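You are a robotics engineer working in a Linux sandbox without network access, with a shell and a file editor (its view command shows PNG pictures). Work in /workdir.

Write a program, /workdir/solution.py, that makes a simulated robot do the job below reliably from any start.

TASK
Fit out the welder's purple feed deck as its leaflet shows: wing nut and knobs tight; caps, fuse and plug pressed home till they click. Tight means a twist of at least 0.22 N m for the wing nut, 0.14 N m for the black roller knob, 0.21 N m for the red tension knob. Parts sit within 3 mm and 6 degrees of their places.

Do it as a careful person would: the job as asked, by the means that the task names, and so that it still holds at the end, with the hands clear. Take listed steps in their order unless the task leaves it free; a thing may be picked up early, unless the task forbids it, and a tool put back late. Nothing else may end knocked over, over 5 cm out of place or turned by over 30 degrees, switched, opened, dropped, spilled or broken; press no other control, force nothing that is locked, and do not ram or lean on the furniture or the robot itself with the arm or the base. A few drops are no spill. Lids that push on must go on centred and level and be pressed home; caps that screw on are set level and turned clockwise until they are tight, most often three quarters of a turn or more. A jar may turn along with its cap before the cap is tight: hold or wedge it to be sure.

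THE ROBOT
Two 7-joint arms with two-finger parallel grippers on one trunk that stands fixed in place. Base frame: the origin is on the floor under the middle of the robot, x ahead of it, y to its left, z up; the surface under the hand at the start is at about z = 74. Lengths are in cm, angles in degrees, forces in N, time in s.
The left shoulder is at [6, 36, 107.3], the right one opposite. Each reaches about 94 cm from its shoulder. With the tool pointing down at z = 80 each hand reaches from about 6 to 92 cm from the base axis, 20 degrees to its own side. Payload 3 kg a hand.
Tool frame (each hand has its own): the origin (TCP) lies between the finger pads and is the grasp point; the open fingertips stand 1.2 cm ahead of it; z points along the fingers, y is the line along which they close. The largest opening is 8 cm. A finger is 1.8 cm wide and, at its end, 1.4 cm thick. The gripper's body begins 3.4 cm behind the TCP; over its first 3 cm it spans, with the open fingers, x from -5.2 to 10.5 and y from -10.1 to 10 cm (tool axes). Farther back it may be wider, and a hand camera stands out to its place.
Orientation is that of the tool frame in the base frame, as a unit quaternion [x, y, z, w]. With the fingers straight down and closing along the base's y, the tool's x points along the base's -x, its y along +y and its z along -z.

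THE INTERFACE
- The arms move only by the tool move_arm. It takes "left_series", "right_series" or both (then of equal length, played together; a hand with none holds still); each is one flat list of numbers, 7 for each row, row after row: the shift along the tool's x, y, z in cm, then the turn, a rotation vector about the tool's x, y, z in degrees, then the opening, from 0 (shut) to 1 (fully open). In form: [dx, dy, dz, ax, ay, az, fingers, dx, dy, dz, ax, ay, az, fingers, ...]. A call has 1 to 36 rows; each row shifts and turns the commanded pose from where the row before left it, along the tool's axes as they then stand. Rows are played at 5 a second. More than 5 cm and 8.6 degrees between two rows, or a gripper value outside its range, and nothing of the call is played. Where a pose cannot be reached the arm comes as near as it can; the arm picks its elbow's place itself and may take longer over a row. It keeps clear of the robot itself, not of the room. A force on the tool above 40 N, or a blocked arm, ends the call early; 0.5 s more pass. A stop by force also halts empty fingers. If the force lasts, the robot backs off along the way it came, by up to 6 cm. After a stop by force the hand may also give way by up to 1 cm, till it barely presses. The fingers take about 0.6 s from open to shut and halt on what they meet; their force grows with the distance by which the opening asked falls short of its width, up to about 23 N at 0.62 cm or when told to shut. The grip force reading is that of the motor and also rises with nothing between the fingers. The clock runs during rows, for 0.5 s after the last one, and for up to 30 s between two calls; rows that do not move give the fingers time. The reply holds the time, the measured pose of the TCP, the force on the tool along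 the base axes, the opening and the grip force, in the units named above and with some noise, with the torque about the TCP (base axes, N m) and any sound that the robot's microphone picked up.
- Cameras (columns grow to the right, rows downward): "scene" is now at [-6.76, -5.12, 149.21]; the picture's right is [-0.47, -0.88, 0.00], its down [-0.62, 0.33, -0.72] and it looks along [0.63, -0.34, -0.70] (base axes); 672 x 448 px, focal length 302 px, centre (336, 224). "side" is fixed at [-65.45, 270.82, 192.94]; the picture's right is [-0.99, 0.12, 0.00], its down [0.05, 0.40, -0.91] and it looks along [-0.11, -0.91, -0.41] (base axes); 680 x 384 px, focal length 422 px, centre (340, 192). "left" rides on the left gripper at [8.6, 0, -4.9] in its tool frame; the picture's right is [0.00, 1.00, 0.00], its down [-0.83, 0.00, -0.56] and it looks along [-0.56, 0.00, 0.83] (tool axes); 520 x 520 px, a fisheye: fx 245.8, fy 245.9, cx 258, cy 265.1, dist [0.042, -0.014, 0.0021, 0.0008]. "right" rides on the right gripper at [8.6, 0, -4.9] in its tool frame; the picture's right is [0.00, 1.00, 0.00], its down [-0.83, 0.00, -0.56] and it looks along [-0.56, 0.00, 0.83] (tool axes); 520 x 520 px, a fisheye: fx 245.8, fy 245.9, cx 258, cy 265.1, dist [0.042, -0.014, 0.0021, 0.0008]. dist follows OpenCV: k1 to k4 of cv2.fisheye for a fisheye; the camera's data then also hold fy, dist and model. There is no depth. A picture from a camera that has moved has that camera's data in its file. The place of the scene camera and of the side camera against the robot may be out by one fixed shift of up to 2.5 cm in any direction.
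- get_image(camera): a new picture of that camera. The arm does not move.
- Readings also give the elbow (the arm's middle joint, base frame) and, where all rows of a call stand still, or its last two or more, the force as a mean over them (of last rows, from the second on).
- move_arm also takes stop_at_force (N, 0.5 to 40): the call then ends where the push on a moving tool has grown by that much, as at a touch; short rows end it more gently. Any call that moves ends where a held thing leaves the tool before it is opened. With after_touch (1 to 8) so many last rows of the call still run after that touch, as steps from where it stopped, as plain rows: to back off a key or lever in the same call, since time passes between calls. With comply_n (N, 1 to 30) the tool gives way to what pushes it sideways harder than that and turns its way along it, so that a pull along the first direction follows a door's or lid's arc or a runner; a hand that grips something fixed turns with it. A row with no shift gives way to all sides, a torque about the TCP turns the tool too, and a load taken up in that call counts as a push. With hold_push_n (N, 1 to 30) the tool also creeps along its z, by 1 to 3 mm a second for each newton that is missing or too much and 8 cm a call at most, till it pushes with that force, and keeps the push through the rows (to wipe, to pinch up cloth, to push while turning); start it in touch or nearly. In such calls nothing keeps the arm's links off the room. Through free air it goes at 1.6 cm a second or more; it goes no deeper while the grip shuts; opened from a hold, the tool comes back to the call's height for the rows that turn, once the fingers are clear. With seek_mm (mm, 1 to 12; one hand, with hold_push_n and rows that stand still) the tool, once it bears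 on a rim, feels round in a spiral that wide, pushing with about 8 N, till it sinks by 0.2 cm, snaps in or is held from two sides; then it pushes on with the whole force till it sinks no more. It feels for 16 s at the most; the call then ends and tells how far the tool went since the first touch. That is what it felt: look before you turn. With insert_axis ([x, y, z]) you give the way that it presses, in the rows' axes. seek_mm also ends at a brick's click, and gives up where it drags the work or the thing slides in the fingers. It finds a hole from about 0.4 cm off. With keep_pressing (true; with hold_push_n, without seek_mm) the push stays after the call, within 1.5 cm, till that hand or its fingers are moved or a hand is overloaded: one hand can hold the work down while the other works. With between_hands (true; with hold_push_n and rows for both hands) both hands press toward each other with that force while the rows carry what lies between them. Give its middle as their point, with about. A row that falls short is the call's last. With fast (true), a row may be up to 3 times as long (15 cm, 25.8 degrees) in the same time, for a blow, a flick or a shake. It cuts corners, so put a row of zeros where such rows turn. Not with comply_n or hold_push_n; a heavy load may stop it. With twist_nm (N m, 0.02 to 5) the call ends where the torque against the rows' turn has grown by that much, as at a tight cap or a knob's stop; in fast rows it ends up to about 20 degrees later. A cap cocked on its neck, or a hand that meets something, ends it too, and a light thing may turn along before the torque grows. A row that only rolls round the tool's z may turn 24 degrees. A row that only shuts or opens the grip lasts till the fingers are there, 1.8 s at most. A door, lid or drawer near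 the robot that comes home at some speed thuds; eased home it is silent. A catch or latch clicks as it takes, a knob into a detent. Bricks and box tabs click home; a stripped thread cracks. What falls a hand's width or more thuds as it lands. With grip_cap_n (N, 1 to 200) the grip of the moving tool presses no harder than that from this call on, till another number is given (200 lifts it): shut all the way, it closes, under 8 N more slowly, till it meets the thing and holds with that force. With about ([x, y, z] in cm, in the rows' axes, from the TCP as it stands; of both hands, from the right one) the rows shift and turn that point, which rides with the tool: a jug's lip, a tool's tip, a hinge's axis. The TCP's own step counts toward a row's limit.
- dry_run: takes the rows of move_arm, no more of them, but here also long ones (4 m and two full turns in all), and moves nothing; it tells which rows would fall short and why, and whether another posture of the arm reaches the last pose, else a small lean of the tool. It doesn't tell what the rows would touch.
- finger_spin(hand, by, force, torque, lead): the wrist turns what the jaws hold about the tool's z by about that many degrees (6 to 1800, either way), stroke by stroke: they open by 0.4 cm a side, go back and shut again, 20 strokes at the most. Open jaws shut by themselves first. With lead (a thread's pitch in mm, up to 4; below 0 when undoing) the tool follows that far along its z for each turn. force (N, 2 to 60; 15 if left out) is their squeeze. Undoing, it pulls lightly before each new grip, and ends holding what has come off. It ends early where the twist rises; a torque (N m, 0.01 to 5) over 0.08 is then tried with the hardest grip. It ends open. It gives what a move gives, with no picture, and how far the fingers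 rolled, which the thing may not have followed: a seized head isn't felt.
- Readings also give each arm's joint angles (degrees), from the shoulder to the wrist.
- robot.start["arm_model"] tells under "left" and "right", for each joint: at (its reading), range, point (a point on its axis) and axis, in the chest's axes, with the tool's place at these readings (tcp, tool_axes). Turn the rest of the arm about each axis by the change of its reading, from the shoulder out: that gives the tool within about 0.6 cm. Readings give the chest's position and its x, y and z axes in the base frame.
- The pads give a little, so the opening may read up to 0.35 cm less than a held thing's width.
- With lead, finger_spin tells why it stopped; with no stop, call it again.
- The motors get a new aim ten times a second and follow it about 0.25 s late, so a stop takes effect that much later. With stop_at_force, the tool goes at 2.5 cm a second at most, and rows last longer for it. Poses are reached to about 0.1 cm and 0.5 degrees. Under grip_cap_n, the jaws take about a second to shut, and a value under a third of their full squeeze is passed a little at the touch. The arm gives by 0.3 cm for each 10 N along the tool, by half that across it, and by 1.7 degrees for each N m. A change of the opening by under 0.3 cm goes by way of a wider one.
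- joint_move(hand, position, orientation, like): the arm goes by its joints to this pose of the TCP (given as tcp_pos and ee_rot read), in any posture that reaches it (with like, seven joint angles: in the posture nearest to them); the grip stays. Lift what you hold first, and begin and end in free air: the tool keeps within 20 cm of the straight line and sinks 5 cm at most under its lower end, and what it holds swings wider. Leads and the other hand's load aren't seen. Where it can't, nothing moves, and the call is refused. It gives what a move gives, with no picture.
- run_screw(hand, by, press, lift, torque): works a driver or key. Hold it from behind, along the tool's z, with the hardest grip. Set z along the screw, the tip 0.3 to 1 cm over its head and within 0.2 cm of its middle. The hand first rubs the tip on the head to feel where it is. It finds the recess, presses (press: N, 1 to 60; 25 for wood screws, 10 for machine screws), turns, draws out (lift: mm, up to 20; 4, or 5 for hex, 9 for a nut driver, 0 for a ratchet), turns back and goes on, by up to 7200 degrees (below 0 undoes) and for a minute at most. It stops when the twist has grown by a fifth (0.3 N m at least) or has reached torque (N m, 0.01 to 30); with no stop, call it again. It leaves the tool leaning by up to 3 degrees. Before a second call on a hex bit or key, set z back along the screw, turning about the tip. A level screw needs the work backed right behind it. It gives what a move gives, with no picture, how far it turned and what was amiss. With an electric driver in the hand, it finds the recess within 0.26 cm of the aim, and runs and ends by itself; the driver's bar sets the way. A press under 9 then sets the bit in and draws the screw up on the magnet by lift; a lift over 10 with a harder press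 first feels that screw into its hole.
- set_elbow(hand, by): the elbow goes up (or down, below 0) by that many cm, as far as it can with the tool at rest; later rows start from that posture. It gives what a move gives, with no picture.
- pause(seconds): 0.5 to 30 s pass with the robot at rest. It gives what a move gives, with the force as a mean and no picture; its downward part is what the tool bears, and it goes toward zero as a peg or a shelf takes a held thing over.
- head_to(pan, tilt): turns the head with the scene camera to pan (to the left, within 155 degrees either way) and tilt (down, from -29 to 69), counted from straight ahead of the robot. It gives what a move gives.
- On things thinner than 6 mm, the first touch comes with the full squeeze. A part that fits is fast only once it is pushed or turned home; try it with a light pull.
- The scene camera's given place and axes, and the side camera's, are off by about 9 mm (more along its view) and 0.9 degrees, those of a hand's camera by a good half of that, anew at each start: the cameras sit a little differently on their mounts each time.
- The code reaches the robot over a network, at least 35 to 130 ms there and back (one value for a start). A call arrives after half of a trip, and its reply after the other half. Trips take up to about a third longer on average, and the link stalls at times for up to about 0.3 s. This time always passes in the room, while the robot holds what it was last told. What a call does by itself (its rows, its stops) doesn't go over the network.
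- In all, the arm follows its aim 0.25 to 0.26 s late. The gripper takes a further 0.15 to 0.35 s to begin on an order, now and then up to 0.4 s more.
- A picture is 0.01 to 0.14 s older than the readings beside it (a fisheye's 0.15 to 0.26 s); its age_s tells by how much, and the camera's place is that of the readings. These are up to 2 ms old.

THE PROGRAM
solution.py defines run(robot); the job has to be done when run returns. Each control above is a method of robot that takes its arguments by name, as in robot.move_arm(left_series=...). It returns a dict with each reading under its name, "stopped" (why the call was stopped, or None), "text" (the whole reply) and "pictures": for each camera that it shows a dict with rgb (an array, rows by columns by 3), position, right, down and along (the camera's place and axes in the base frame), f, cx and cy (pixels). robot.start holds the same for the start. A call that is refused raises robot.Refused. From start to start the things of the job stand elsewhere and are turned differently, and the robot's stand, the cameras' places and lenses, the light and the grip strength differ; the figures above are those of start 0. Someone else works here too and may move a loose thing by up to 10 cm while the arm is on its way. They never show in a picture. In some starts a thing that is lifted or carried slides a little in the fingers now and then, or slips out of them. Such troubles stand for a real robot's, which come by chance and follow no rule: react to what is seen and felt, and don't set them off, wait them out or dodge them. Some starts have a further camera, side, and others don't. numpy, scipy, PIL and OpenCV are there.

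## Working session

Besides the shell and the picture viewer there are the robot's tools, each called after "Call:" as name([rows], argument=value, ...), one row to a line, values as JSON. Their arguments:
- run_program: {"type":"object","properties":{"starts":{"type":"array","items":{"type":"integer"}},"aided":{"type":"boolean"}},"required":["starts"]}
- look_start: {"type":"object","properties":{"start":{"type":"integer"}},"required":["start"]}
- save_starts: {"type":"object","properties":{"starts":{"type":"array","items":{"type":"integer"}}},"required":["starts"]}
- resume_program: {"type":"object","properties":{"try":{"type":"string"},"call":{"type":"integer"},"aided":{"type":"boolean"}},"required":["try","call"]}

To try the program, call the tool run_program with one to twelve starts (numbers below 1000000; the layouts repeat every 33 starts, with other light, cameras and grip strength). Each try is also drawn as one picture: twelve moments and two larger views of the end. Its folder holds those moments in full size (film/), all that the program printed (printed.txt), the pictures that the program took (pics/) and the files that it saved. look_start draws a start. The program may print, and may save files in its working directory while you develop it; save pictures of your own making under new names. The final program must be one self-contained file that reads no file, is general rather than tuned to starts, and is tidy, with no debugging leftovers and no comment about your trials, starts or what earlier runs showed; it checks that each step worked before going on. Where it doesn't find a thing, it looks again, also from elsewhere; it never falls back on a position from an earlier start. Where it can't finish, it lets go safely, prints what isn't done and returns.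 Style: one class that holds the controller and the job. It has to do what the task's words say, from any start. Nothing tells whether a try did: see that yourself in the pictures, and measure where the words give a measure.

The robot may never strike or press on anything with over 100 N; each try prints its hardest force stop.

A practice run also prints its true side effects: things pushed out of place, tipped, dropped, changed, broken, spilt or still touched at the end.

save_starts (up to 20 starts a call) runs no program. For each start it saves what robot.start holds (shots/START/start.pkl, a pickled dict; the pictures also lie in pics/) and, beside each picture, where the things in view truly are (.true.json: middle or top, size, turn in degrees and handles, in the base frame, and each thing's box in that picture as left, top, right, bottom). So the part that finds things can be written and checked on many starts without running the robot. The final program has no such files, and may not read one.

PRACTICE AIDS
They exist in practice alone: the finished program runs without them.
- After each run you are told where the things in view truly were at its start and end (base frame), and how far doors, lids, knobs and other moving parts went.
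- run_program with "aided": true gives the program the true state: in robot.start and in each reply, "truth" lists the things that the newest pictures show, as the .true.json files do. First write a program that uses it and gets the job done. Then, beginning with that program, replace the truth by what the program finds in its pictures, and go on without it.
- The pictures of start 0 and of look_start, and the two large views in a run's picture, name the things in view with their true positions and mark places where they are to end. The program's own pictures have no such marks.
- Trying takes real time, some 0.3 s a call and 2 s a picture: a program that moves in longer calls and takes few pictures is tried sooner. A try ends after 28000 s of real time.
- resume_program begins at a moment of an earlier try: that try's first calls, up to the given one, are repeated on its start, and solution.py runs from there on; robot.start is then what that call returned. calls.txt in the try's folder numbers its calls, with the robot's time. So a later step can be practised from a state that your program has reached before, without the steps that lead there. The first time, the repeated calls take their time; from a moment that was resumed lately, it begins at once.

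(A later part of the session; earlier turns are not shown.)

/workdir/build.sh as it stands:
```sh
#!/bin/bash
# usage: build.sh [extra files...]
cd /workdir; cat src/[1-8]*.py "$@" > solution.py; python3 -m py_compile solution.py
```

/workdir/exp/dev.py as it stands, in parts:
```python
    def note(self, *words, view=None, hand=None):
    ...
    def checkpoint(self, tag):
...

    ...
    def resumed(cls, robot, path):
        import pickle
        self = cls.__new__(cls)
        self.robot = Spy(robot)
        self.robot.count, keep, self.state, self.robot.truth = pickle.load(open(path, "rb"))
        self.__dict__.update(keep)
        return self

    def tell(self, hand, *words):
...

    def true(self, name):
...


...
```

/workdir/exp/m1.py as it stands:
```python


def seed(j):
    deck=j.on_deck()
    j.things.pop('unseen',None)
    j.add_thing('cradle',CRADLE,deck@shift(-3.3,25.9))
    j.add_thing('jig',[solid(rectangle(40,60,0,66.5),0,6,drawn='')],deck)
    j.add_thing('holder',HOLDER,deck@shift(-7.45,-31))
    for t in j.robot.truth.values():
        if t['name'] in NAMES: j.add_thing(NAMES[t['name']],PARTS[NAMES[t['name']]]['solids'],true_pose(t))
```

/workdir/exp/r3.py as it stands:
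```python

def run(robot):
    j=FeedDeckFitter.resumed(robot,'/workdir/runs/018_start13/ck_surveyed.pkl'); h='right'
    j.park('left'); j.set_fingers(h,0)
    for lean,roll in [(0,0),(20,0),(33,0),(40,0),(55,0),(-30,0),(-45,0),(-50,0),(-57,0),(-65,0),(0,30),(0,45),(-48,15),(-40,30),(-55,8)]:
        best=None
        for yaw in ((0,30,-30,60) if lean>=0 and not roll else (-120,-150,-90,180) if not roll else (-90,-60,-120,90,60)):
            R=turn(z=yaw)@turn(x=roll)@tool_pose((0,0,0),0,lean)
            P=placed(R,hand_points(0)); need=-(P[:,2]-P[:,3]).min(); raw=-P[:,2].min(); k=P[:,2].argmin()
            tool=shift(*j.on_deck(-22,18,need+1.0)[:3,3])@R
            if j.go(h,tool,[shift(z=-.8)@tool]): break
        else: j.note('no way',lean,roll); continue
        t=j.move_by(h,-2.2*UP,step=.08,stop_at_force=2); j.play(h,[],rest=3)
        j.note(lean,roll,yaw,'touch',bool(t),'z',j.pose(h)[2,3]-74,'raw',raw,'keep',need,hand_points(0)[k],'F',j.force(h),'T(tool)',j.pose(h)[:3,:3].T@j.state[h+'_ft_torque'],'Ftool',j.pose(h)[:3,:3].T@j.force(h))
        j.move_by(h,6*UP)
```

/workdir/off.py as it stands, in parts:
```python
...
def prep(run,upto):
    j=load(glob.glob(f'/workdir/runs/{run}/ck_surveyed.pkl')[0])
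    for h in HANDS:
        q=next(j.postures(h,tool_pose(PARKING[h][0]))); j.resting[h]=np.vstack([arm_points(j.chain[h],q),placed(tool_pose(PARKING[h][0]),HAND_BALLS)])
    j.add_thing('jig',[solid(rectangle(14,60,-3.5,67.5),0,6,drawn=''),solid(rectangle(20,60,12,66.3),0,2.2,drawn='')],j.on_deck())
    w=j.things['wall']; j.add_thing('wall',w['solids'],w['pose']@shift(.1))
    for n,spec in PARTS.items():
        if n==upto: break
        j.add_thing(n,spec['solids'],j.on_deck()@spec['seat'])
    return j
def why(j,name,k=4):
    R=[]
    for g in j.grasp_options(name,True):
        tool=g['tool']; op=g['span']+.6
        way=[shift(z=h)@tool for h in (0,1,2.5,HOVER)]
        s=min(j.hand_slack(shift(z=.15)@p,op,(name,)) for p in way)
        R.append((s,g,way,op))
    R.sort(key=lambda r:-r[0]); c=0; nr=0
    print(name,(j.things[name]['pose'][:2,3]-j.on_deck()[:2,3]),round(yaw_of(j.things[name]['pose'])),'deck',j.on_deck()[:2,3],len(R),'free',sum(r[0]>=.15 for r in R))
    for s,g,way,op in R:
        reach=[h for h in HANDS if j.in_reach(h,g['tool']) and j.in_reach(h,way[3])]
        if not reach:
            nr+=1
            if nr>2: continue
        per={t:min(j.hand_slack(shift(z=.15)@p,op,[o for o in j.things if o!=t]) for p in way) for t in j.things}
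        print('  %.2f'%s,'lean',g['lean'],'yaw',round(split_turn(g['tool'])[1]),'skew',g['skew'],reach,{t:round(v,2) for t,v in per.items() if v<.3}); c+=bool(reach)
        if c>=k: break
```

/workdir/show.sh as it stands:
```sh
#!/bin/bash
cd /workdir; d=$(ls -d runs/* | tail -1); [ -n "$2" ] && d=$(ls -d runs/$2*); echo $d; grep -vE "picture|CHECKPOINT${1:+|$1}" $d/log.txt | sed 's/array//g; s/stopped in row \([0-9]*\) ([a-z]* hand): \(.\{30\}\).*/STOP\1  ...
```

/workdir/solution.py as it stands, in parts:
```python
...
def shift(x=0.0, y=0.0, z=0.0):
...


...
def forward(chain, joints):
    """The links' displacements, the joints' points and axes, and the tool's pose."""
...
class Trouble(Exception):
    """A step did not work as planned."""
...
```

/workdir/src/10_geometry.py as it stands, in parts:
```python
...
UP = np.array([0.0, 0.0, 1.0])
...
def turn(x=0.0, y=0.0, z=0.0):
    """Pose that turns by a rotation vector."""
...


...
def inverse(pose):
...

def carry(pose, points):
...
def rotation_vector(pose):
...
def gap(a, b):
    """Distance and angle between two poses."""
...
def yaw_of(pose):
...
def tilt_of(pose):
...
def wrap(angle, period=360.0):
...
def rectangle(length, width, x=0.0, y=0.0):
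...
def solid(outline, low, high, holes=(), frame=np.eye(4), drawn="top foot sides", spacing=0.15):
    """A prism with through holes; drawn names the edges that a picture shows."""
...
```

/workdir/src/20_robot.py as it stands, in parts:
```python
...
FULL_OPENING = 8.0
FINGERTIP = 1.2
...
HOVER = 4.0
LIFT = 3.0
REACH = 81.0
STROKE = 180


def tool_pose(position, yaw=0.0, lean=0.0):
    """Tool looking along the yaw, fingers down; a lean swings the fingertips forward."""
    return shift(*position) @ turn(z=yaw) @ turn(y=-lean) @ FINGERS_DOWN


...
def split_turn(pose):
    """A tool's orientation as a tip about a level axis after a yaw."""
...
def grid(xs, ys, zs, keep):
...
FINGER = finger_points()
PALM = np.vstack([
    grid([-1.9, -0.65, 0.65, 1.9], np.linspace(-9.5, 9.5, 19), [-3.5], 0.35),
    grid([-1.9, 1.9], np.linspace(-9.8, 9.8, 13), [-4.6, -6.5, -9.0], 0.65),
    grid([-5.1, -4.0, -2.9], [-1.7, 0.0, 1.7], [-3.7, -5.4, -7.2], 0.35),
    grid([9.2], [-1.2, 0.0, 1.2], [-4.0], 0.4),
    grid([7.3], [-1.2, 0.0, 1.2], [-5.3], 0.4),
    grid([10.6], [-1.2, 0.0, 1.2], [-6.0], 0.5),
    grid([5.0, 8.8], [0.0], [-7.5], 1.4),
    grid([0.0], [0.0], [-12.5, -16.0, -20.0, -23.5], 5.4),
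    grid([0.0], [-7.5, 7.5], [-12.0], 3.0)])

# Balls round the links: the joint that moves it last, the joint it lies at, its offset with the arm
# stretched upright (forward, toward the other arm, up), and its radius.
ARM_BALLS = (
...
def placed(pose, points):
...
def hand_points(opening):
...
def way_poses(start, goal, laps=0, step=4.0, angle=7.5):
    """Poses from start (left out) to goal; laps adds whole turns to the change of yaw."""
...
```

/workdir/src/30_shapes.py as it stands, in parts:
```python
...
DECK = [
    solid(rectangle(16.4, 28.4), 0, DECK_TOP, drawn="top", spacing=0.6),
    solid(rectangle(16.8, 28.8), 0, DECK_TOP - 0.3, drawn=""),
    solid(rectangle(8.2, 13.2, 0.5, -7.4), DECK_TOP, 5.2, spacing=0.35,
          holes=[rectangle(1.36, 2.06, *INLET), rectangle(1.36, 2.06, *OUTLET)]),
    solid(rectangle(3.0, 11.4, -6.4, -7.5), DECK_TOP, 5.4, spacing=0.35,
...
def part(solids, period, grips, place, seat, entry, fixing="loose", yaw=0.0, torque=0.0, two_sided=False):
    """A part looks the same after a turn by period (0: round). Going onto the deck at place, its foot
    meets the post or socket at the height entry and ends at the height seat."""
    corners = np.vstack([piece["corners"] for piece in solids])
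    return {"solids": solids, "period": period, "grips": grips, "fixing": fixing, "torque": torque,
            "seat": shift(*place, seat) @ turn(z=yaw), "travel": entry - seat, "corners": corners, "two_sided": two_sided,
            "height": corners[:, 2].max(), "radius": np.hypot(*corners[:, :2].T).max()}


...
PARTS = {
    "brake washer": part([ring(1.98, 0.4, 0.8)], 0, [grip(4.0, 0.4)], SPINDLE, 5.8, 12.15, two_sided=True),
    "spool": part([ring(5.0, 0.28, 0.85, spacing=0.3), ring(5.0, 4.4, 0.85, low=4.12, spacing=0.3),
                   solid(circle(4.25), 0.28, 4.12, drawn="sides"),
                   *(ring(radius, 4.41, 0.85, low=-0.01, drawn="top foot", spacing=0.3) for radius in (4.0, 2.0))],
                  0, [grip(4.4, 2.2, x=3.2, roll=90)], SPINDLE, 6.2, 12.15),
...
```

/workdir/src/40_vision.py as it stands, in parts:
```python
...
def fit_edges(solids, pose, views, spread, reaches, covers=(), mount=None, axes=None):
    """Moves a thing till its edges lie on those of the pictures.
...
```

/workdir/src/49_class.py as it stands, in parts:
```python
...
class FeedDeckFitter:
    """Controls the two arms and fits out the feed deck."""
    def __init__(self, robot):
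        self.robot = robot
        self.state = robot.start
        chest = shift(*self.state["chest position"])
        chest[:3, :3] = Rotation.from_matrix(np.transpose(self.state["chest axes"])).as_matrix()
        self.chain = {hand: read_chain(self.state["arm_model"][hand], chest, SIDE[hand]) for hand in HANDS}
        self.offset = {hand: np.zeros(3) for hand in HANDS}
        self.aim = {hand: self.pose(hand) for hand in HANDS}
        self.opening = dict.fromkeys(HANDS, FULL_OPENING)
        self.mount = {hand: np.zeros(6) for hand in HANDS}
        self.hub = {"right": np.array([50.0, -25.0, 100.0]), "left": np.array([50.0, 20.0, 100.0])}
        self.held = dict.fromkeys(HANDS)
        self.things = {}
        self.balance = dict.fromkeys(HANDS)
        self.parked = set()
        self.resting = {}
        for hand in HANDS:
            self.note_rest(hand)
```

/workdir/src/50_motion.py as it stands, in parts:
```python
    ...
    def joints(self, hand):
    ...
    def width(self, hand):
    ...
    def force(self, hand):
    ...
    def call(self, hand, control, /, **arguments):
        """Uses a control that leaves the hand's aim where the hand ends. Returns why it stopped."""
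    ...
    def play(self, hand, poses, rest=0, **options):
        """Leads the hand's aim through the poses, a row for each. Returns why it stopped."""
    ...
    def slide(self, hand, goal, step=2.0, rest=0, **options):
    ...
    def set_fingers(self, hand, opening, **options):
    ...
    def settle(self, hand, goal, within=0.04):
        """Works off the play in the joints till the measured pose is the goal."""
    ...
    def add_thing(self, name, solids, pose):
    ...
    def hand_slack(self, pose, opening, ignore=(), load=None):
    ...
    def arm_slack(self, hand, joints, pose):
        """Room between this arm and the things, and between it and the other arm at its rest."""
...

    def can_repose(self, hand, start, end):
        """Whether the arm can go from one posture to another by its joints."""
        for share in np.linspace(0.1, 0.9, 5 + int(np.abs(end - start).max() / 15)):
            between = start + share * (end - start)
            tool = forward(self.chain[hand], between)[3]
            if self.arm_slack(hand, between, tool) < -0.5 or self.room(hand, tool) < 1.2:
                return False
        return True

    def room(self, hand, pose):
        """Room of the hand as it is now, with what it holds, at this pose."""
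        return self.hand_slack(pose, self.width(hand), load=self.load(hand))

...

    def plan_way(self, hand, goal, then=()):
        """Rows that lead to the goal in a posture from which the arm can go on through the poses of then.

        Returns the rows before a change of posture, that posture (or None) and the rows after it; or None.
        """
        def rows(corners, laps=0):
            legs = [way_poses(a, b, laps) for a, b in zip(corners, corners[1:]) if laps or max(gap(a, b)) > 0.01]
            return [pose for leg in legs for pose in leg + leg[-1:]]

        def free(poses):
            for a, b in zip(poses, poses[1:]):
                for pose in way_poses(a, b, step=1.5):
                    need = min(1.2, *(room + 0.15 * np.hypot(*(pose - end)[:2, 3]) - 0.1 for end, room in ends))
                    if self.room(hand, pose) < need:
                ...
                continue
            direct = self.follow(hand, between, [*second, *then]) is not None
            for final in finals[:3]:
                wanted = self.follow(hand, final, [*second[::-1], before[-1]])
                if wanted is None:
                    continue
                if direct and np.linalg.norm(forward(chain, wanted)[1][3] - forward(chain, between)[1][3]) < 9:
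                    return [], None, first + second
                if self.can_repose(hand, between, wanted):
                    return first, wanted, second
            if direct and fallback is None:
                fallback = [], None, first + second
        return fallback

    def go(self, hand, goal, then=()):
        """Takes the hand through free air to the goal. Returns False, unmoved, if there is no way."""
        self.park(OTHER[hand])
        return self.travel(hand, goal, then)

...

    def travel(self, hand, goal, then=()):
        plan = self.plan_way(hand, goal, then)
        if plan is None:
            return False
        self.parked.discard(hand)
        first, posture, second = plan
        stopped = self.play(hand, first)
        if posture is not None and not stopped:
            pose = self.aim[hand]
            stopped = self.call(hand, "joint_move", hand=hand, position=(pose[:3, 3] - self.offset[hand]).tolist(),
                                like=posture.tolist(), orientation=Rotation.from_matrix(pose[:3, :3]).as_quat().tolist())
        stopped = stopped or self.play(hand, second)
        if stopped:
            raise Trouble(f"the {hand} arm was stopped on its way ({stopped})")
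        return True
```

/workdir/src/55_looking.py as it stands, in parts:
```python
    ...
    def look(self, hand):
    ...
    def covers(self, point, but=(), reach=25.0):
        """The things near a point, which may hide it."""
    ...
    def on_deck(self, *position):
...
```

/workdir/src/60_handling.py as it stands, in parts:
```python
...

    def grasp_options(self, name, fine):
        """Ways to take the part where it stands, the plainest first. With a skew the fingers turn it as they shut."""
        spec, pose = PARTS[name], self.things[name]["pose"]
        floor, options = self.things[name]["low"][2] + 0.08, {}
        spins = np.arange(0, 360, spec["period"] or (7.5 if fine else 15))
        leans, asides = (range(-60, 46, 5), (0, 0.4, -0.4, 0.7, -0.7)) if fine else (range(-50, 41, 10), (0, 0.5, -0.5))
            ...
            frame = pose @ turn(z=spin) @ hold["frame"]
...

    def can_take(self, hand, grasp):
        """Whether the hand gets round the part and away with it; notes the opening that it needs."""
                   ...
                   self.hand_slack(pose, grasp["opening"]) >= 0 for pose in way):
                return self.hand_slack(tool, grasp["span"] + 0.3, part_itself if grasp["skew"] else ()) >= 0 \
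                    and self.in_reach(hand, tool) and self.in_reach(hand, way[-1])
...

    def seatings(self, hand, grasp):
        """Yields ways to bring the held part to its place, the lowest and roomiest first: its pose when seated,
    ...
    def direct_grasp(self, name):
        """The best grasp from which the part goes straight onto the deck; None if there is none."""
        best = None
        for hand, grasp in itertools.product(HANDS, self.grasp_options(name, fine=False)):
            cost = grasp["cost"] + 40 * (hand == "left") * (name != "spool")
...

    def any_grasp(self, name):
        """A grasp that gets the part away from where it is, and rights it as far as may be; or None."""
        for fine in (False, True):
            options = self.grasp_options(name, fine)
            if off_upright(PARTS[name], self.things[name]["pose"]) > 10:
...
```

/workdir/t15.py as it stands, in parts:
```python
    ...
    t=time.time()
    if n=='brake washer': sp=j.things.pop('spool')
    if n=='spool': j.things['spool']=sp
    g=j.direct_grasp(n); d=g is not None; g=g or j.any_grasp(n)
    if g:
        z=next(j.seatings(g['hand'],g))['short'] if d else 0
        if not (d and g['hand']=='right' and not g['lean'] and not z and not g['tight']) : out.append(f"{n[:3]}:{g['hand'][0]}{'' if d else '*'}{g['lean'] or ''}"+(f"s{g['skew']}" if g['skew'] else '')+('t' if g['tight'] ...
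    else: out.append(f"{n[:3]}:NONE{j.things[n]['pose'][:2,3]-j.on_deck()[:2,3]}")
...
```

```bash
cd /workdir && python3 - <<'E'
p='src/50_motion.py'; s=open(p).read()
old=s[s.index("    def can_repose"):s.index("    def room(")]
new='''    def can_repose(self, hand, start, end):
        """Whether the arm can go from one posture to another by its joints, with the tool staying near its place."""
        place = forward(self.chain[hand], start)[3][:3, 3]
        for share in np.linspace(0.1, 0.9, 5 + int(np.abs(end - start).max() / 15)):
            between = start + share * (end - start)
            tool = forward(self.chain[hand], between)[3]
            if tool[2, 3] < place[2] - 4 or np.linalg.norm(tool[:3, 3] - place) > 17 \\
                    or self.arm_slack(hand, between, tool) < -0.5 or self.room(hand, tool) < 1.2:
                return False
        return True

'''
s=s.replace(old,new)
old=s[s.index("    def travel("):]
new='''    def travel(self, hand, goal, then=()):
        for refusals in range(4):
            plan = self.plan_way(hand, goal, then, refusals)
            if plan is None:
                break
            self.parked.discard(hand)
            first, posture, second = plan
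            stopped = self.play(hand, first)
            if posture is not None and not stopped:
                pose = shift(*-self.offset[hand]) @ self.aim[hand]
                try:
                    stopped = self.call(hand, "joint_move", hand=hand, position=pose[:3, 3].tolist(), like=posture.tolist(),
                                        orientation=Rotation.from_matrix(pose[:3, :3]).as_quat().tolist())
                except self.robot.Refused:
                    self.note("REFUSED joint_move", self.joints(hand), posture)  #dev
                    continue
            stopped = stopped or self.play(hand, second)
            if stopped:
                raise Trouble(f"the {hand} arm was stopped on its way ({stopped})")
            return True
        return False
'''
s=s.replace(old,new)
def rep(a,b):
    global s
    assert a in s,a
    s=s.replace(a,b)
rep("def plan_way(self, hand, goal, then=()):","def plan_way(self, hand, goal, then, refusals):")
rep("""        Returns the rows before a change of posture, that posture (or None) and the rows after it; or None.
""","""        Returns the rows before a change of posture, that posture (or None) and the rows after it; or None.
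        For each of the robot's refusals one change of posture is passed over.
""")
rep("""                if self.can_repose(hand, between, wanted):
                    return first, wanted, second
""","""                if self.can_repose(hand, between, wanted):
                    refusals -= 1
                    if refusals < 0:
                        return first, wanted, second
                    break
""")
rep("Returns False, unmoved, if there is no way.","Returns False if there is no way.")
open(p,'w').write(s)
p='exp/r3.py'; s=open(p).read()
rep("(0,0),(20,0),(33,0),(40,0),(55,0),(-30,0),(-45,0),(-50,0),(-57,0),(-65,0),(0,30),(0,45),(-48,15),(-40,30),(-55,8)","(36,0),(47,0),(-45,0),(-50,0),(-57,0),(-65,0),(0,30),(0,45),(-48,15),(-40,30),(-55,8)")
open(p,'w').write(s)
E
cat > rep.py <<'E'
"""edit helper: with ed('src/x.py') as f: f.rep(a,b); f.between(a,b,new)"""
class ed:
    def __init__(s,p): s.p='/workdir/'+p
    def __enter__(s): s.s=open(s.p).read(); return s
    def rep(s,a,b):
        assert a in s.s,('MISSING',a); s.s=s.s.replace(a,b)
    def between(s,a,b,new):
        i=s.s.index(a); k=s.s.index(b,i+1) if b else len(s.s); s.s=s.s[:i]+new+s.s[k:]
    def __exit__(s,t,*a):
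        if t is None: open(s.p,'w').write(s.s)
E
./build.sh exp/dev.py exp/m1.py exp/r3.py && grep -c refusals solution.py
```

```text
6
```

Call:
resume_program(try="018_start13", call=65, aided=true)

```text
start 13: the program ran to its end; ended at 237 s after 48 calls; force stops 0; side effects: none; picture: runs/022_start13/film.png
truly, at the start (base frame, cm): brake washer middle [53.2, 13.5, 75.5], turned -90.0 degrees; blue wire spool middle [59.3, 9.5, 79.5], turned -90.0 degrees; spool washer middle [53.1, 5.9, 75.5], turned -94.0 degrees; spool collar middle [67.2, 4.9, 74.7], turned -48.0 degrees; drive roller middle [47.3, -34.9, 74.6], turned 157.0 degrees; inlet guide middle [47.1, -16.5, 75.6], turned -42.0 degrees; outlet guide middle [72.8, -35.9, 75.6], turned -117.0 degrees; pressure arm middle [64.8, -46.5, 75.3], turned 108.0 degrees; idler bearing middle [50.9, -51.7, 74.4], turned 101.0 degrees; wing nut middle [73.7, 4.7, 75.2], turned -27.0 degrees; black roller knob middle [41.7, -21.7, 74.9], turned 96.0 degrees; yellow bearing cap middle [54.2, -39.2, 74.6], turned 65.0 degrees; green pivot cap middle [70.9, -41.7, 74.6], turned 169.0 degrees; red tension knob middle [73.3, -46.9, 75.3], turned -126.0 degrees; orange fuse middle [74.9, -42.0, 75.3], turned -129.0 degrees; polarity plug middle [37.1, -37.7, 75.8], turned -56.0 degrees
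truly, at the end (base frame, cm): brake washer middle [53.2, 13.5, 75.5], turned -90.0 degrees; blue wire spool middle [59.3, 9.5, 79.5], turned -90.0 degrees; spool washer middle [53.1, 5.9, 75.5], turned -94.0 degrees; spool collar middle [67.2, 4.9, 74.7], turned -48.0 degrees; wing nut middle [73.7, 4.7, 75.2], turned -27.0 degrees; black roller knob middle [41.7, -21.7, 74.9], turned 96.0 degrees; stop pin middle [52.7, 25.6, 76.9], turned -90.0 degrees; feed deck middle [59.7, -16.0, 80.6], turned -90.0 degrees; stop pin middle [57.9, 25.6, 76.9], turned -90.0 degrees; stop pin middle [52.7, 30.8, 76.9], turned -90.0 degrees; stop pin middle [57.9, 30.8, 76.9], turned -90.0 degrees; stop pin middle [52.7, 36.0, 76.9], turned -90.0 degrees; clamp washer middle [63.4, 27.8, 75.4], turned -90.0 degrees; stop pin middle [57.9, 36.0, 76.9], turned -90.0 degrees; corner gusset middle [67.3, 26.8, 75.6], turned -90.0 degrees; clamp washer middle [63.4, 34.0, 75.4], turned -90.0 degrees
```

```bash
cd /workdir && ./show.sh
```

```text
runs/022_start13
[70] 122.2 36 0 0 touch True z 1.63 raw 2.17 keep 2.57 [ 9.2 -1.2 -4. 0.4] F [0.11 0.06 0.08] T(tool) [ 0.01 0.02 -0.01] Ftool [-0.14 0.06 -0. ]
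[75] 138.0 47 0 30 touch True z 3.60 raw 4.00 keep 4.40 [ 9.2 -1.2 -4. 0.4] F [0. 0.2 0.47] T(tool) [0.01 0.07 0.02] Ftool [-0.41 0.17 -0.25]
[79] 150.4 -45 0 -90 touch True z 1.50 raw 1.48 keep 1.53 [-0.9 0. 1.2 0.05] F [-0.1 -0.17 0.26] T(tool) [0.03 0.02 0.03] Ftool [ 0.06 -0.1 -0.3 ]
[83] 159.8 -50 0 -90 touch True z 1.46 raw 1.53 keep 1.88 [-5.1 -1.7 -3.7 0.35] F [-0.08 0.04 0.02] T(tool) [ 0.02 -0.04 -0.04] Ftool [ 0.04 -0.08 0.02]
[87] 169.4 -57 0 -90 touch True z 1.87 raw 2.26 keep 2.61 [-5.1 -1.7 -3.7 0.35] F [-0.32 0.18 0.5 ] T(tool) [-0.04 -0.05 -0.04] Ftool [ 0.52 -0.32 -0.12]
[91] 179.3 -65 0 -90 touch True z 2.82 raw 3.06 keep 3.41 [-5.1 -1.7 -3.7 0.35] F [0.06 0.09 0.06] T(tool) [0.01 0.01 0.03] Ftool [0.09 0.06 0.06]
[95] 190.4 0 30 -60 touch True z 1.73 raw 1.74 keep 2.07 [-0.9 -1.4 1.2 0.05] F [-0.2 -0.02 0.01] T(tool) [-0.03 0.01 0.04] Ftool [ 0.08 -0.15 -0.1 ]
[99] 202.2 0 45 -90 touch True z 4.12 raw 4.24 keep 4.59 [-1.9 -9.5 -3.5 0.35] F [-0.23 0. 1.72] T(tool) [ 0.18 -0.03 0.01] Ftool [-0.01 1.05 -1.38]
[103] 212.1 -48 15 -90 touch True z 1.79 raw 1.78 keep 2.06 [-0.9 -1.4 1.2 0.05] F [ 0.11 -0.2 0.02] T(tool) [-0.06 0.02 0.02] Ftool [-0.14 0.11 -0.14]
[108] 224.1 -40 30 -90 touch True z 3.08 raw 3.49 keep 3.84 [-1.9 -9.5 -3.5 0.35] F [-0.14 -0.12 1.06] T(tool) [ 0.08 -0.04 0.05] Ftool [ 0.54 0.4 -0.84]
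[112] 234.9 -55 8 -90 touch True z 1.90 raw 2.27 keep 2.62 [-5.1 -1.7 -3.7 0.35] F [ 0.13 -0.02 0.06] T(tool) [-0.01 -0.03 -0.03] Ftool [ 0.02 0.14 -0.04]
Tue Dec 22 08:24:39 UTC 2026
```

```bash
cd /workdir && python3 - <<'E'
from rep import ed
with ed('src/20_robot.py') as f:
    f.between("PALM = np.vstack([","# Balls round",'''PALM = np.vstack([
    grid([-1.9, -0.65, 0.65, 1.9], np.linspace(-9.4, 9.4, 19), [-3.6], 0.25),
    grid([-1.9, 1.9], np.linspace(-9.7, 9.7, 13), [-4.8, -6.5, -9.0], 0.5),
    grid([-5.3], np.linspace(-2.2, 2.2, 5), [-4.85, -6.0, -7.2], 0.15),
    grid([-3.6], [-2.0, 0.0, 2.0], [-4.2], 0.35),
    grid([9.6], [-1.3, 0.0, 1.3], [-5.0], 0.12),
    grid([7.3], [-1.2, 0.0, 1.2], [-5.5], 0.4),
    grid([10.4], [-1.2, 0.0, 1.2], [-6.5], 0.3),
    grid([5.0, 8.8], [0.0], [-7.7], 1.4),
    grid([0.0], [0.0], [-12.5, -16.0, -20.0, -23.5], 5.4),
    grid([0.0], [-7.5, 7.5], [-12.0], 3.0)])

''')
    f.rep("STROKE = 180\n",'''STROKE = 180

# Ever wider choices of grasp: the step of yaw round a round part, the leans, the shifts aside, the skews and the rolls.
GRASP_RANGES = ((15, range(-50, 31, 10), (0, 0.5, -0.5), (0,), (0,)),
                (7.5, range(-55, 36, 5), (0, 0.4, -0.4, 0.7, -0.7), range(-40, 41, 10), (0,)),
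                (15, range(-45, 31, 15), (0, 0.5, -0.5), range(-40, 41, 20), (-30, -15, 15, 30)))
''')
with ed('src/60_handling.py') as f:
    f.between("    def grasp_options","    def can_take",'''    def grasp_options(self, name, ranges):
        """Ways to take the part where it stands, the plainest first. With a skew or roll the fingers turn it as they shut."""
        spec, pose = PARTS[name], self.things[name]["pose"]
        step, leans, asides, skews, rolls = ranges
        floor, options = self.things[name]["low"][2] + 0.08, {}
        for (rank, hold), spin in itertools.product(enumerate(spec["grips"]), np.arange(0, 360, spec["period"] or step)):
            frame = pose @ turn(z=spin) @ hold["frame"]
            if abs(frame[2, 1]) > 0.2 or name == "spool" and frame[2, 0] < 0.85:
                continue
            middle, deep = frame[:3, 3], frame[2, 3] - 0.7
            for tips, flip, lean, aside, skew, roll in itertools.product(
                    {deep, max(deep, floor)}, (-90, 90), leans, asides, skews if hold["length"] else (0,), rolls):
                yaw, (slant, askew, aslope) = yaw_of(frame @ turn(z=90)) + flip, np.radians(np.abs([lean, skew, roll]))
                height = tips + FINGERTIP * np.cos(slant) + 0.9 * np.sin(slant) - middle[2]
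                within = tool_pose((aside, 0, height), 0, lean)
                tool = shift(*middle) @ turn(z=yaw + skew) @ turn(x=roll) @ within
                span = hold["width"] * np.cos(askew) + hold["length"] * np.sin(askew) + 2.0 * np.sin(aslope)
                options.setdefault((*np.round(tool[:3].ravel(), 2), rank), {
                    "name": name, "tool": shift(z=(span / 2 + 1.0) * np.sin(aslope) * (deep < floor + 1)) @ tool,
                    "seat": inverse(shift(*middle) @ turn(z=yaw) @ within) @ pose, "width": hold["width"], "span": span,
                    "lean": lean, "turns": bool(skew or roll), "plain": not (lean or aside or skew or roll or rank),
                    "cost": abs(lean) + 3 * (lean > 0) + 14 * abs(aside) + 2 * abs(skew) + 3 * abs(roll) + abs(wrap(yaw)) / 30
                    + 25 * rank * (spec["period"] != 90) + 15 * (tips > deep + 0.2) + 40 * (1 - frame[2, 0]) * (name == "spool")})
        return sorted(options.values(), key=lambda option: option["cost"])

''')
    f.rep('if grasp["skew"] else','if grasp["turns"] else')
    f.rep("self.grasp_options(name, fine=False)","self.grasp_options(name, GRASP_RANGES[0])")
    f.rep("""        for fine in (False, True):
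            options = self.grasp_options(name, fine)""","""        for ranges in GRASP_RANGES:
            options = self.grasp_options(name, ranges)""")
with ed('off.py') as f: f.rep("j.grasp_options(name,True)","j.grasp_options(name,GRASP_RANGES[1])+j.grasp_options(name,GRASP_RANGES[2])"); f.rep("'skew',g['skew']","'turns',g['turns']")
with ed('t15.py') as f:
    f.rep("""(f"s{g['skew']}" if g['skew'] else '')""","('s' if g['turns'] else '')")
    f.rep("""    if n=='brake washer': sp=j.things.pop('spool')
    if n=='spool': j.things['spool']=sp
""","")
E
./build.sh exp/dev.py exp/m1.py exp/r0.py; export OMP_NUM_THREADS=1 OPENBLAS_NUM_THREADS=1; ls -d runs/01[89]_* | xargs -n8 -P2 python3 t15.py
```

```text
start13 bra:r20/2.3(6s) spo:l/2.9(7s) spo:r/0.5 pre:r* idl:r30/0.4 fus:r/0.1 19
start12 bra:r20/2.3(6s) spo:l/2.9(8s) spo:r/0.3 win:l* inl:r*10t out:r* idl:r/0.2 gre:r20 fus:r/0.1 22
start18 bra:r20t/2.3(6s) spo:r/2.9(7s) spo:r/0.5 inl:r*30st idl:r/0.2 red:r*10t fus:r/0.1 20
start3 bra:r20t/2.3(6s) spo:l/3.4(7s) spo:r/0.5 col:r20 win:l*t out:r*-45st idl:r/0.2(5s) red:r*10t fus:r/0.1 23
start2 bra:r20t/2.3(6s) spo:l/3.4(7s) spo:r/0.5 col:r-20t dri:r10 bla:r*-20 inl:r* out:r-30 pre:r*t idl:r/0.2(5s) fus:r/0.1 plu:r-10 24
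start4 bra:r20/2.3(6s) spo:l/2.9(7s) spo:r/0.3(4s) win:r* pre:r*25st idl:r/0.2 fus:r/0.1 24
start29 bra:r20/2.3(6s) spo:l/2.9(8s) spo:r/0.5 win:r*-20s bla:r*25t(4s) idl:r-10/0.7 fus:r10/0.1 24
start5 bra:r20/2.3(6s) spo:l/2.9(8s) spo:r/0.5(4s) inl:r-10 out:r30t idl:r/0.2(5s) fus:r30t/0.1 27
start0 bra:r20/2.3(6s) spo:r/3.4(7s) spo:r/0.5 win:rt idl:r/0.2 red:r*10t fus:r*15st plu:r*30s 21
start6 bra:r20/2.3(6s) spo:l/2.9(8s) spo:r/0.5 col:r20 win:r*s idl:r/0.2 fus:r/0.1 plu:r10 22
start1 bra:r20/2.3(6s) spo:l/2.9(7s) spo:r/0.5 bla:r*20t idl:r/0.2 fus:r20/0.1 plu:r10 19
start7 bra:r10t/3.1(5s) spo:l/2.9(7s) spo:r/0.5 win:r*-20t out:r*25st idl:r/0.2(4s) yel:r*35t(4s) fus:r/0.1 26
start10 bra:r-50(5s) spo:l/2.9(7s) spo:r/0.5 inl:r20/0.7 idl:r-10 yel:r-40t red:r* fus:r/0.1 plu:r*-30st 23
start8 bra:r20t/2.3(6s) spo:l/2.9(7s) spo:r/0.5 win:r*-10 inl:r*20 pre:r* idl:r/0.2 fus:r30/0.1 plu:rt 22
start11 bra:r20/2.3(6s) spo:l/2.9(7s) spo:r/0.5 out:r* idl:r/0.2(5s) fus:r/0.1 24
start9 bra:r20/2.3(6s) spo:l/2.9(7s) spo:r/0.5 inl:r-20/0.7 out:r-10 idl:r/0.2(5s) gre:r-40 fus:r/0.1 24
```

```bash
cd /workdir && cat > t24.py <<'E'
from off import *
for r in sys.argv[1:]:
    j=prep('01[89]_start'+r,'brake washer'); n='brake washer'; out=[]
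    for g in j.grasp_options(n,GRASP_RANGES[1]):
        if j.can_take('right',g):
            s=next(j.seatings('right',g),None)
            out.append((g['lean'],round(split_turn(g['tool'])[1]),round(float(placed(g['tool'],hand_points(4))[:2*len(FINGER),2].min()-74),2),round(float(g['seat'][0,3]),1),'t'*g['tight'],s and round(float(s['short']),1)))
            if len(out)>9: break
    print(r,(j.things[n]['pose'][:2,3]-j.on_deck()[:2,3]),(j.things['spool washer']['pose'][:2,3]-j.on_deck()[:2,3]),out)
E
export OMP_NUM_THREADS=1 OPENBLAS_NUM_THREADS=1; python3 t24.py 13 7 10
```

```text
13 [-6.53 29.47] [-6.63 21.87] [(-20, 112, 1.0, 0.3, 't', 2.6), (-10, -165, 1.38, 0.4, '', 2.6), (-15, -165, 1.38, 0.0, 't', 2.6), (25, 15, 1.38, 0.7, 't', 2.1), (-15, 112, 1.38, 0.3, 't', 2.3), (20, 15, 1.38, 0.1, 't', 2.3), (-15, -165, 1.38, 0.3, '', 2.3), (-25, -165, 1.38, -0.7, 't', 2.1), (-20, -165, 1.38, -0.1, '', 2.3), (20, 15, 1.38, -0.1, '', 2.3)]
7 [-6.86 29.08] [-6.36 23.18] [(-20, 121, 1.0, -0.4, 't', 3.1), (-15, 121, 1.0, 0.1, 't', 2.8), (-15, 121, 1.0, 0.4, 't', 2.8), (-20, 114, 1.0, -0.0, 't', 2.6), (-5, -164, 1.38, 0.3, 't', 2.8), (-20, 114, 1.0, 0.3, 't', 2.6), (-25, 114, 1.0, -0.1, 't', 2.6), (-5, -164, 1.38, 0.6, 't', 2.8), (-15, -164, 1.38, -0.4, 't', 2.6), (-10, -164, 1.38, 0.1, 't', 2.8)]
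10 [-6.51 29.63] [-7.01 21.63] [(-15, 110, 1.38, 0.3, 't', 2.3), (-20, 118, 1.38, -0.1, 't', 2.3), (-45, -152, 1.38, -0.8, '', 0.0), (-55, -145, 1.38, -0.8, 't', 0.0), (-55, -152, 1.38, -0.8, '', 0.0)]
```

```bash
cd /workdir && cat > src/65_fitting.py <<'E'

    # ---- Taking and setting down ----

    def held_pose(self, hand):
        return self.pose(hand) @ self.held[hand]["seat"]

    def move_by(self, hand, offset, step=1.0, rest=0, **options):
        return self.slide(hand, shift(*offset) @ self.aim[hand], step, rest, **options)

    def feel(self, hand, way, force=3.0):
        """Moves slowly along the way till the hand meets something. Returns whether it did."""
        return bool(self.move_by(hand, way, step=0.13, stop_at_force=force))

    def refit(self, name, views, spread=0.4):
        """Corrects the place of a resting part by pictures of it. Returns the share of its edges that match."""
        spec, pose = PARTS[name], self.things[name]["pose"]
        middle = carry(pose, spec["middle"])
        turns = 8 * bool(spec["period"] or 10 < tilt_of(pose) < 170)
        pose, share = fit_edges(spec["solids"], pose, views, [spread, spread, 0, 0, 0, turns], (8, 5, 3, 2, 1.5),
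                                self.covers(middle, but=(name,)), axes=shift(*middle))
        self.note("refit", name, (inverse(self.on_deck()) @ pose)[:3, 3], "moved", gap(pose, self.things[name]["pose"])[0], "yaw", yaw_of(pose), "share", share, "true", self.true(name))  #dev
        self.add_thing(name, spec["solids"], pose)
        return share

    def take(self, grasp):
        """Picks a part up, after a close look at it."""
        hand, name = grasp["hand"], grasp["name"]
        expected = self.things[name]["pose"]
        self.note("TAKE", name, hand, "lean", grasp["lean"], "yaw", split_turn(grasp["tool"])[1], "opening", grasp["opening"], "turns", grasp["turns"])  #dev
        self.set_fingers(hand, grasp["opening"])
        if not self.go(hand, shift(z=HOVER) @ grasp["tool"], [grasp["tool"]]):
            raise Trouble(f"the {hand} hand finds no way to the {name}")
        if self.refit(name, [self.look(hand)]) < 0.45:
            self.lose(name)
            raise Trouble(f"the {name} is not where it was")
        tool = self.things[name]["pose"] @ inverse(expected) @ grasp["tool"]
        if self.hand_slack(tool, grasp["opening"]) < -0.1:
            raise Trouble(f"the {name} has to be taken in another way")
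        self.settle(hand, shift(z=HOVER) @ tool, within=0.08)
        if self.move_by(hand, -HOVER * UP, step=0.25, stop_at_force=4):
            self.tell(hand, "blocked")  #dev
            raise Trouble(f"the fingers met something on their way round the {name}")
        self.settle(hand, tool, within=0.06)
        missed = (inverse(self.pose(hand)) @ tool)[:3, 3] * [1, 0, 1]
        self.set_fingers(hand, 0.0)
        self.tell(hand, "shut", missed)  #dev
        if self.width(hand) < 0.3 or abs(self.width(hand) + 0.12 - grasp["width"]) > (1.5 if grasp["turns"] else 0.3):
            raise Trouble(f"the fingers did not close on the {name}")
        seat = shift(*missed) @ grasp["seat"]
        self.held[hand] = held = dict(grasp, seat=seat, seen=seat, width=self.width(hand) + 0.1)
        del self.things[name]
        held["seen"] = self.seen_in_hand(hand, self.look(hand), [0.3 if grasp["turns"] else 0.05, 0.05, 0.05, 0, 0, 0])
        if gap(held["seen"], seat)[0] > 0.12:
            held["seat"] = held["seen"]
        self.move_by(hand, LIFT * UP)
        self.confirm_hold(hand)

    def confirm_hold(self, hand):
        if self.width(hand) < 0.5 * self.held[hand]["width"]:
            raise Trouble(f"the {self.held[hand]['name']} slipped out of the fingers")

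    def seen_in_hand(self, hand, view, spread):
        """The held part's pose in the tool's frame that fits the picture."""
        held = self.held[hand]
        across = view["tool"][:3, 1]
        axes = shift(*view["tool"][:3, 3]) @ turn(z=np.degrees(np.arctan2(-across[0], across[1])))
        pose, share = fit_edges(PARTS[held["name"]]["solids"], view["tool"] @ held["seen"], [view], spread,
                                (10, 6, 4, 3, 2, 1.5), axes=axes)
        seen = inverse(view["tool"]) @ pose
        self.note("hold", held["name"], "moved", seen[:3, 3] - held["seen"][:3, 3], rotation_vector(seen @ inverse(held["seen"])), "share", share, "true-held", self.true_miss(held["name"], view["tool"] @ held["seat"]))  #dev
        return seen if share > 0.35 else held["seen"]

    def check_hold(self, hand):
        """Looks whether the part has slid in the fingers since it was last seen there."""
        held, view = self.held[hand], self.look(hand)
        self.confirm_hold(hand)
        seen = self.seen_in_hand(hand, view, [0.01, 0.01, 0.4, 0.2, 0.7, 2 * bool(PARTS[held["name"]]["period"])])
        slid, turned = gap(seen, held["seen"])
        if slid > 0.07 or turned > 2 or held["name"] == "pressure arm":
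            held["seat"], held["seen"] = seen @ inverse(held["seen"]) @ held["seat"], seen
        self.deck_check(view, hand)  #dev

    def let_go(self, hand, pose):
        """Opens the fingers, notes the part as resting at the pose, and takes the hand away from it."""
        name = self.held[hand]["name"]
        level = abs(self.aim[hand][2, 2]) < 0.3
        self.set_fingers(hand, FULL_OPENING if level else self.width(hand) + 0.6)
        self.held[hand] = None
        self.add_thing(name, PARTS[name]["solids"], pose)
        if level:
            self.move_by(hand, -5 * self.aim[hand][:3, 2], step=0.4)
        self.move_by(hand, (HOVER + 2 * level) * UP, step=0.7)

    def lose(self, name):
        self.last_seen[name] = self.things.pop(name)["pose"][:3, 3]

    # ---- Fitting a part ----

    def insert(self, hand):
        """Brings the held part onto its post or into its socket. Returns the pose that it has when it is home."""
        held = self.held[hand]
        name, spec = held["name"], PARTS[held["name"]]
        screwed = spec["fixing"] == "screw"

        def tool_at(height):
            return shift(z=height) @ seating["target"] @ inverse(held["seat"])

        def height():
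            return self.pose(hand)[2, 3] - tool_at(0)[2, 3]

        for seating in itertools.islice(self.seatings(hand, held), 8):
            stroke = [tool_at(0) @ turn(z=angle) for angle in range(0, STROKE + 1, 15) if screwed]
            if self.go(hand, tool_at(spec["travel"] + 1.5 + 1.5 * (name == "spool")), [tool_at(seating["short"]), *stroke]):
                break
        else:
            raise Trouble(f"the {hand} hand finds no way to the place of the {name}")
        self.note("seating", seating["short"], split_turn(seating["tool"])[1])  #dev
        self.check_hold(hand)
        self.slide(hand, tool_at(spec["travel"] + 0.35), step=0.5)
        self.settle(hand, tool_at(spec["travel"] + 0.35), within=0.025)
        self.confirm_hold(hand)
        self.tell(hand, "over", (inverse(seating["target"]) @ self.held_pose(hand))[:3, 3])  #dev
        touched = self.feel(hand, -UP * (spec["travel"] + 0.35 - (seating["short"] or -0.5)))
        self.tell(hand, "down", touched, "height", height(), "of", spec["travel"])  #dev
        if touched and not screwed and height() > spec["travel"] - 0.3:
            self.play(hand, [], rest=5, hold_push_n=6, seek_mm=2.5, insert_axis=(-self.aim[hand][2, :3]).tolist())
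            self.tell(hand, "SEEK", "height", height(), (inverse(seating["target"]) @ self.held_pose(hand))[:3, 3])  #dev
        return seating["target"]
E
python3 - <<'E'
from rep import ed
with ed('src/30_shapes.py') as f:
    f.rep('''"height": corners[:, 2].max(),''','''"height": corners[:, 2].max(), "middle": (corners.min(0) + corners.max(0)) / 2,''')
with ed('src/49_class.py') as f:
    f.rep("        self.things = {}\n","        self.things = {}\n        self.last_seen = {}\n")
with ed('exp/dev.py') as f:
    f.rep('''

NAMES=''','''
    def true_miss(self, name, pose):
        t = self.robot.truth.get({v: k for k, v in NAMES.items()}[name])
        return t and (np.array(t["centre"]) - carry(pose, PARTS[name]["middle"]), t["tilt"])

    def deck_check(self, view, hand):
        deck = self.on_deck(); held = self.held[hand]
        cov = [(PARTS[held["name"]]["solids"], self.held_pose(hand))] + [(t["solids"], t["pose"]) for n, t in self.things.items() if n in PARTS]
        pose, share = fit_edges(DECK, deck, [view], [.1, .1, 0, 0, 0, 0], (3, 2, 1.5), cov)
        self.note("deck seen off", (pose - deck)[:2, 3], share)


NAMES=''')
    f.rep("        self.__dict__.update(keep)\n","        self.last_seen = {}\n        self.__dict__.update(keep)\n")
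with ed('exp/m1.py') as f:
    f.rep("[solid(rectangle(40,60,0,66.5),0,6,drawn='')]","[solid(rectangle(14,60,-3.5,67.5),0,6,drawn=''),solid(rectangle(20,60,12,66.3),0,2.2,drawn='')]")
E
cat > exp/r4.py <<'E'

BACK={v:k for k,v in NAMES.items()}
def screw_test(j,h,name,limit):
    wide=5.6 if name=='wing nut' else j.width(h)+.8
    start=j.aim[h]; snug=False; total=0
    def turned(): return wrap(split_turn(start)[1]-split_turn(j.aim[h])[1]-90)+90
    for stroke in range(16):
        if not snug:
            snug=bool(j.play(h,[j.aim[h]@turn(z=a) for a in range(12,181,12)],hold_push_n=4,twist_nm=0.06))
            j.tell(h,'stroke',stroke,turned())
        while snug and turned()<175:
            j.play(h,[j.aim[h]@turn(z=4)],rest=2)
            j.note('   ',total+turned(),'T',j.state[h+'_ft_torque'][2],'F',j.force(h),'z',j.pose(h)[2,3]-74,j.state['stopped'],j.state.get('sound'))
            if abs(j.state[h+'_ft_torque'][2])>limit: return
        total+=turned()
        j.set_fingers(h,wide); j.play(h,way_poses(j.aim[h],j.aim[h]@turn(z=-turned()/2),angle=8)); j.play(h,way_poses(j.aim[h],shift(z=j.aim[h][2,3]-start[2,3])@start,angle=8)); j.set_fingers(h,0)

def press_test(j,h,name):
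    top=j.on_deck()@PARTS[name]['seat']@shift(z=PARTS[name]['height'])
    j.set_fingers(h,0)
    tool=max((tool_pose(top[:3,3]+[0,0,1.2],y) for y in (0,90,-90)),key=lambda t:j.hand_slack(t,0,(name,)))
    j.go(h,shift(z=2)@tool); j.feel(h,-2.3*UP)
    for k in range(14):
        j.move_by(h,-.08*UP,rest=2); j.note('   press',j.pose(h)[2,3]-tool[2,3],j.force(h),j.state.get('sound'),j.state['stopped'])
        if j.force(h)[2]>28: break
    j.move_by(h,4*UP)

def run(robot):
    j=FeedDeckFitter.resumed(robot,'/workdir/runs/018_start13/ck_surveyed.pkl'); seed(j)
    for name,spec in PARTS.items():
        g=j.direct_grasp(name)
        if g is None: j.note('skip',name); j.add_thing(name+' x',spec['solids'],j.things[name]['pose']); continue
        if name in ('idler bearing','yellow cap','green cap','red knob') : continue
        j.take(g); h=g['hand']; target=j.insert(h); j.checkpoint(name+' in')
        if spec['fixing']=='screw': screw_test(j,h,name,.6 if name=='black knob' else .33)
        j.let_go(h,target)
        if spec['fixing']=='click': press_test(j,h,name)
        j.look(h); j.note('true',j.true(name)); j.checkpoint(name+' done')
E
./build.sh exp/dev.py exp/m1.py exp/r4.py && echo ok
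```

```text
ok
```

Call:
resume_program(try="018_start13", call=65, aided=true)

```text
start 13: the program crashed; ended at 202 s after 51 calls; force stops 3, the hardest at 42 N; side effects: wf spool is still touched; picture: runs/023_start13/film.png
truly, at the start (base frame, cm): brake washer middle [53.2, 13.5, 75.5], turned -90.0 degrees; blue wire spool middle [59.3, 9.5, 79.5], turned -90.0 degrees; spool washer middle [53.1, 5.9, 75.5], turned -94.0 degrees; spool collar middle [67.2, 4.9, 74.7], turned -48.0 degrees; drive roller middle [47.3, -34.9, 74.6], turned 157.0 degrees; inlet guide middle [47.1, -16.5, 75.6], turned -42.0 degrees; outlet guide middle [72.8, -35.9, 75.6], turned -117.0 degrees; pressure arm middle [64.8, -46.5, 75.3], turned 108.0 degrees; idler bearing middle [50.9, -51.7, 74.4], turned 101.0 degrees; wing nut middle [73.7, 4.7, 75.2], turned -27.0 degrees; black roller knob middle [41.7, -21.7, 74.9], turned 96.0 degrees; yellow bearing cap middle [54.2, -39.2, 74.6], turned 65.0 degrees; green pivot cap middle [70.9, -41.7, 74.6], turned 169.0 degrees; red tension knob middle [73.3, -46.9, 75.3], turned -126.0 degrees; orange fuse middle [74.9, -42.0, 75.3], turned -129.0 degrees; polarity plug middle [37.1, -37.7, 75.8], turned -56.0 degrees
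truly, at the end (base frame, cm): brake washer middle [59.6, -7.3, 80.5], turned -88.0 degrees; blue wire spool middle [59.5, -7.5, 86.5], turned -5.0 degrees; spool washer middle [53.1, 5.9, 75.5], turned -94.0 degrees; drive roller middle [47.3, -34.9, 74.6], turned 157.0 degrees; inlet guide middle [47.1, -16.5, 75.6], turned -42.0 degrees; outlet guide middle [72.8, -35.9, 75.6], turned -117.0 degrees; pressure arm middle [64.8, -46.5, 75.3], turned 108.0 degrees; idler bearing middle [50.9, -51.7, 74.4], turned 101.0 degrees; black roller knob middle [41.7, -21.7, 74.9], turned 96.0 degrees; yellow bearing cap middle [54.2, -39.2, 74.6], turned 65.0 degrees; green pivot cap middle [70.9, -41.7, 74.6], turned 169.0 degrees; red tension knob middle [73.3, -46.9, 75.3], turned -126.0 degrees; orange fuse middle [74.9, -42.0, 75.3], turned -129.0 degrees; polarity plug middle [37.1, -37.7, 75.8], turned -56.0 degrees; feed deck middle [59.3, -15.5, 80.9], turned -88.0 degrees; feeder leaflet middle [89.2, -8.3, 87.3], turned -93.0 degrees
Traceback (most recent call last):
  File "solution.py", line 1432, in run
    j.take(g); h=g['hand']; target=j.insert(h); j.checkpoint(name+' in')
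    ~~~~~~^^^
  File "solution.py", line 1213, in take
    if not self.go(hand, shift(z=HOVER) @ grasp["tool"], [grasp["tool"]]):
           ~~~~~~~^^^^^^^^^^^^^^^^^^^^^^^^^^^^^^^^^^^^^^^^^^^^^^^^^^^^^^^
  File "solution.py", line 910, in go
    self.park(OTHER[hand])
    ~~~~~~~~~^^^^^^^^^^^^^
  File "solution.py", line 916, in park
    if not any(self.travel(hand, tool_pose(place, yaw)) for place in PARKING[hand] for yaw in (0, -60 * SIDE[hand])):
           ~~~^^^^^^^^^^^^^^^^^^^^^^^^^^^^^^^^^^^^^^^^^^^^^^^^^^^^^^^^^^^^^^^^^^^^^^^^^^^^^^^^^^^^^^^^^^^^^^^^^^^^^^
  File "solution.py", line 916, in <genexpr>
    if not any(self.travel(hand, tool_pose(place, yaw)) for place in PARKING[hand] for yaw in (0, -60 * SIDE[hand])):
               ~~~~~~~~~~~^^^^^^^^^^^^^^^^^^^^^^^^^^^^^
  File "solution.py", line 939, in travel
    raise Trouble(f"the {hand} arm was stopped on its way ({stopped})")
<run_path>.Trouble: the left arm was stopped on its way (stopped in row 2 (left hand): the force on the tool passed its limit at 42 N (the readings are from after the stop); the commanded pose is now the measured one)
```

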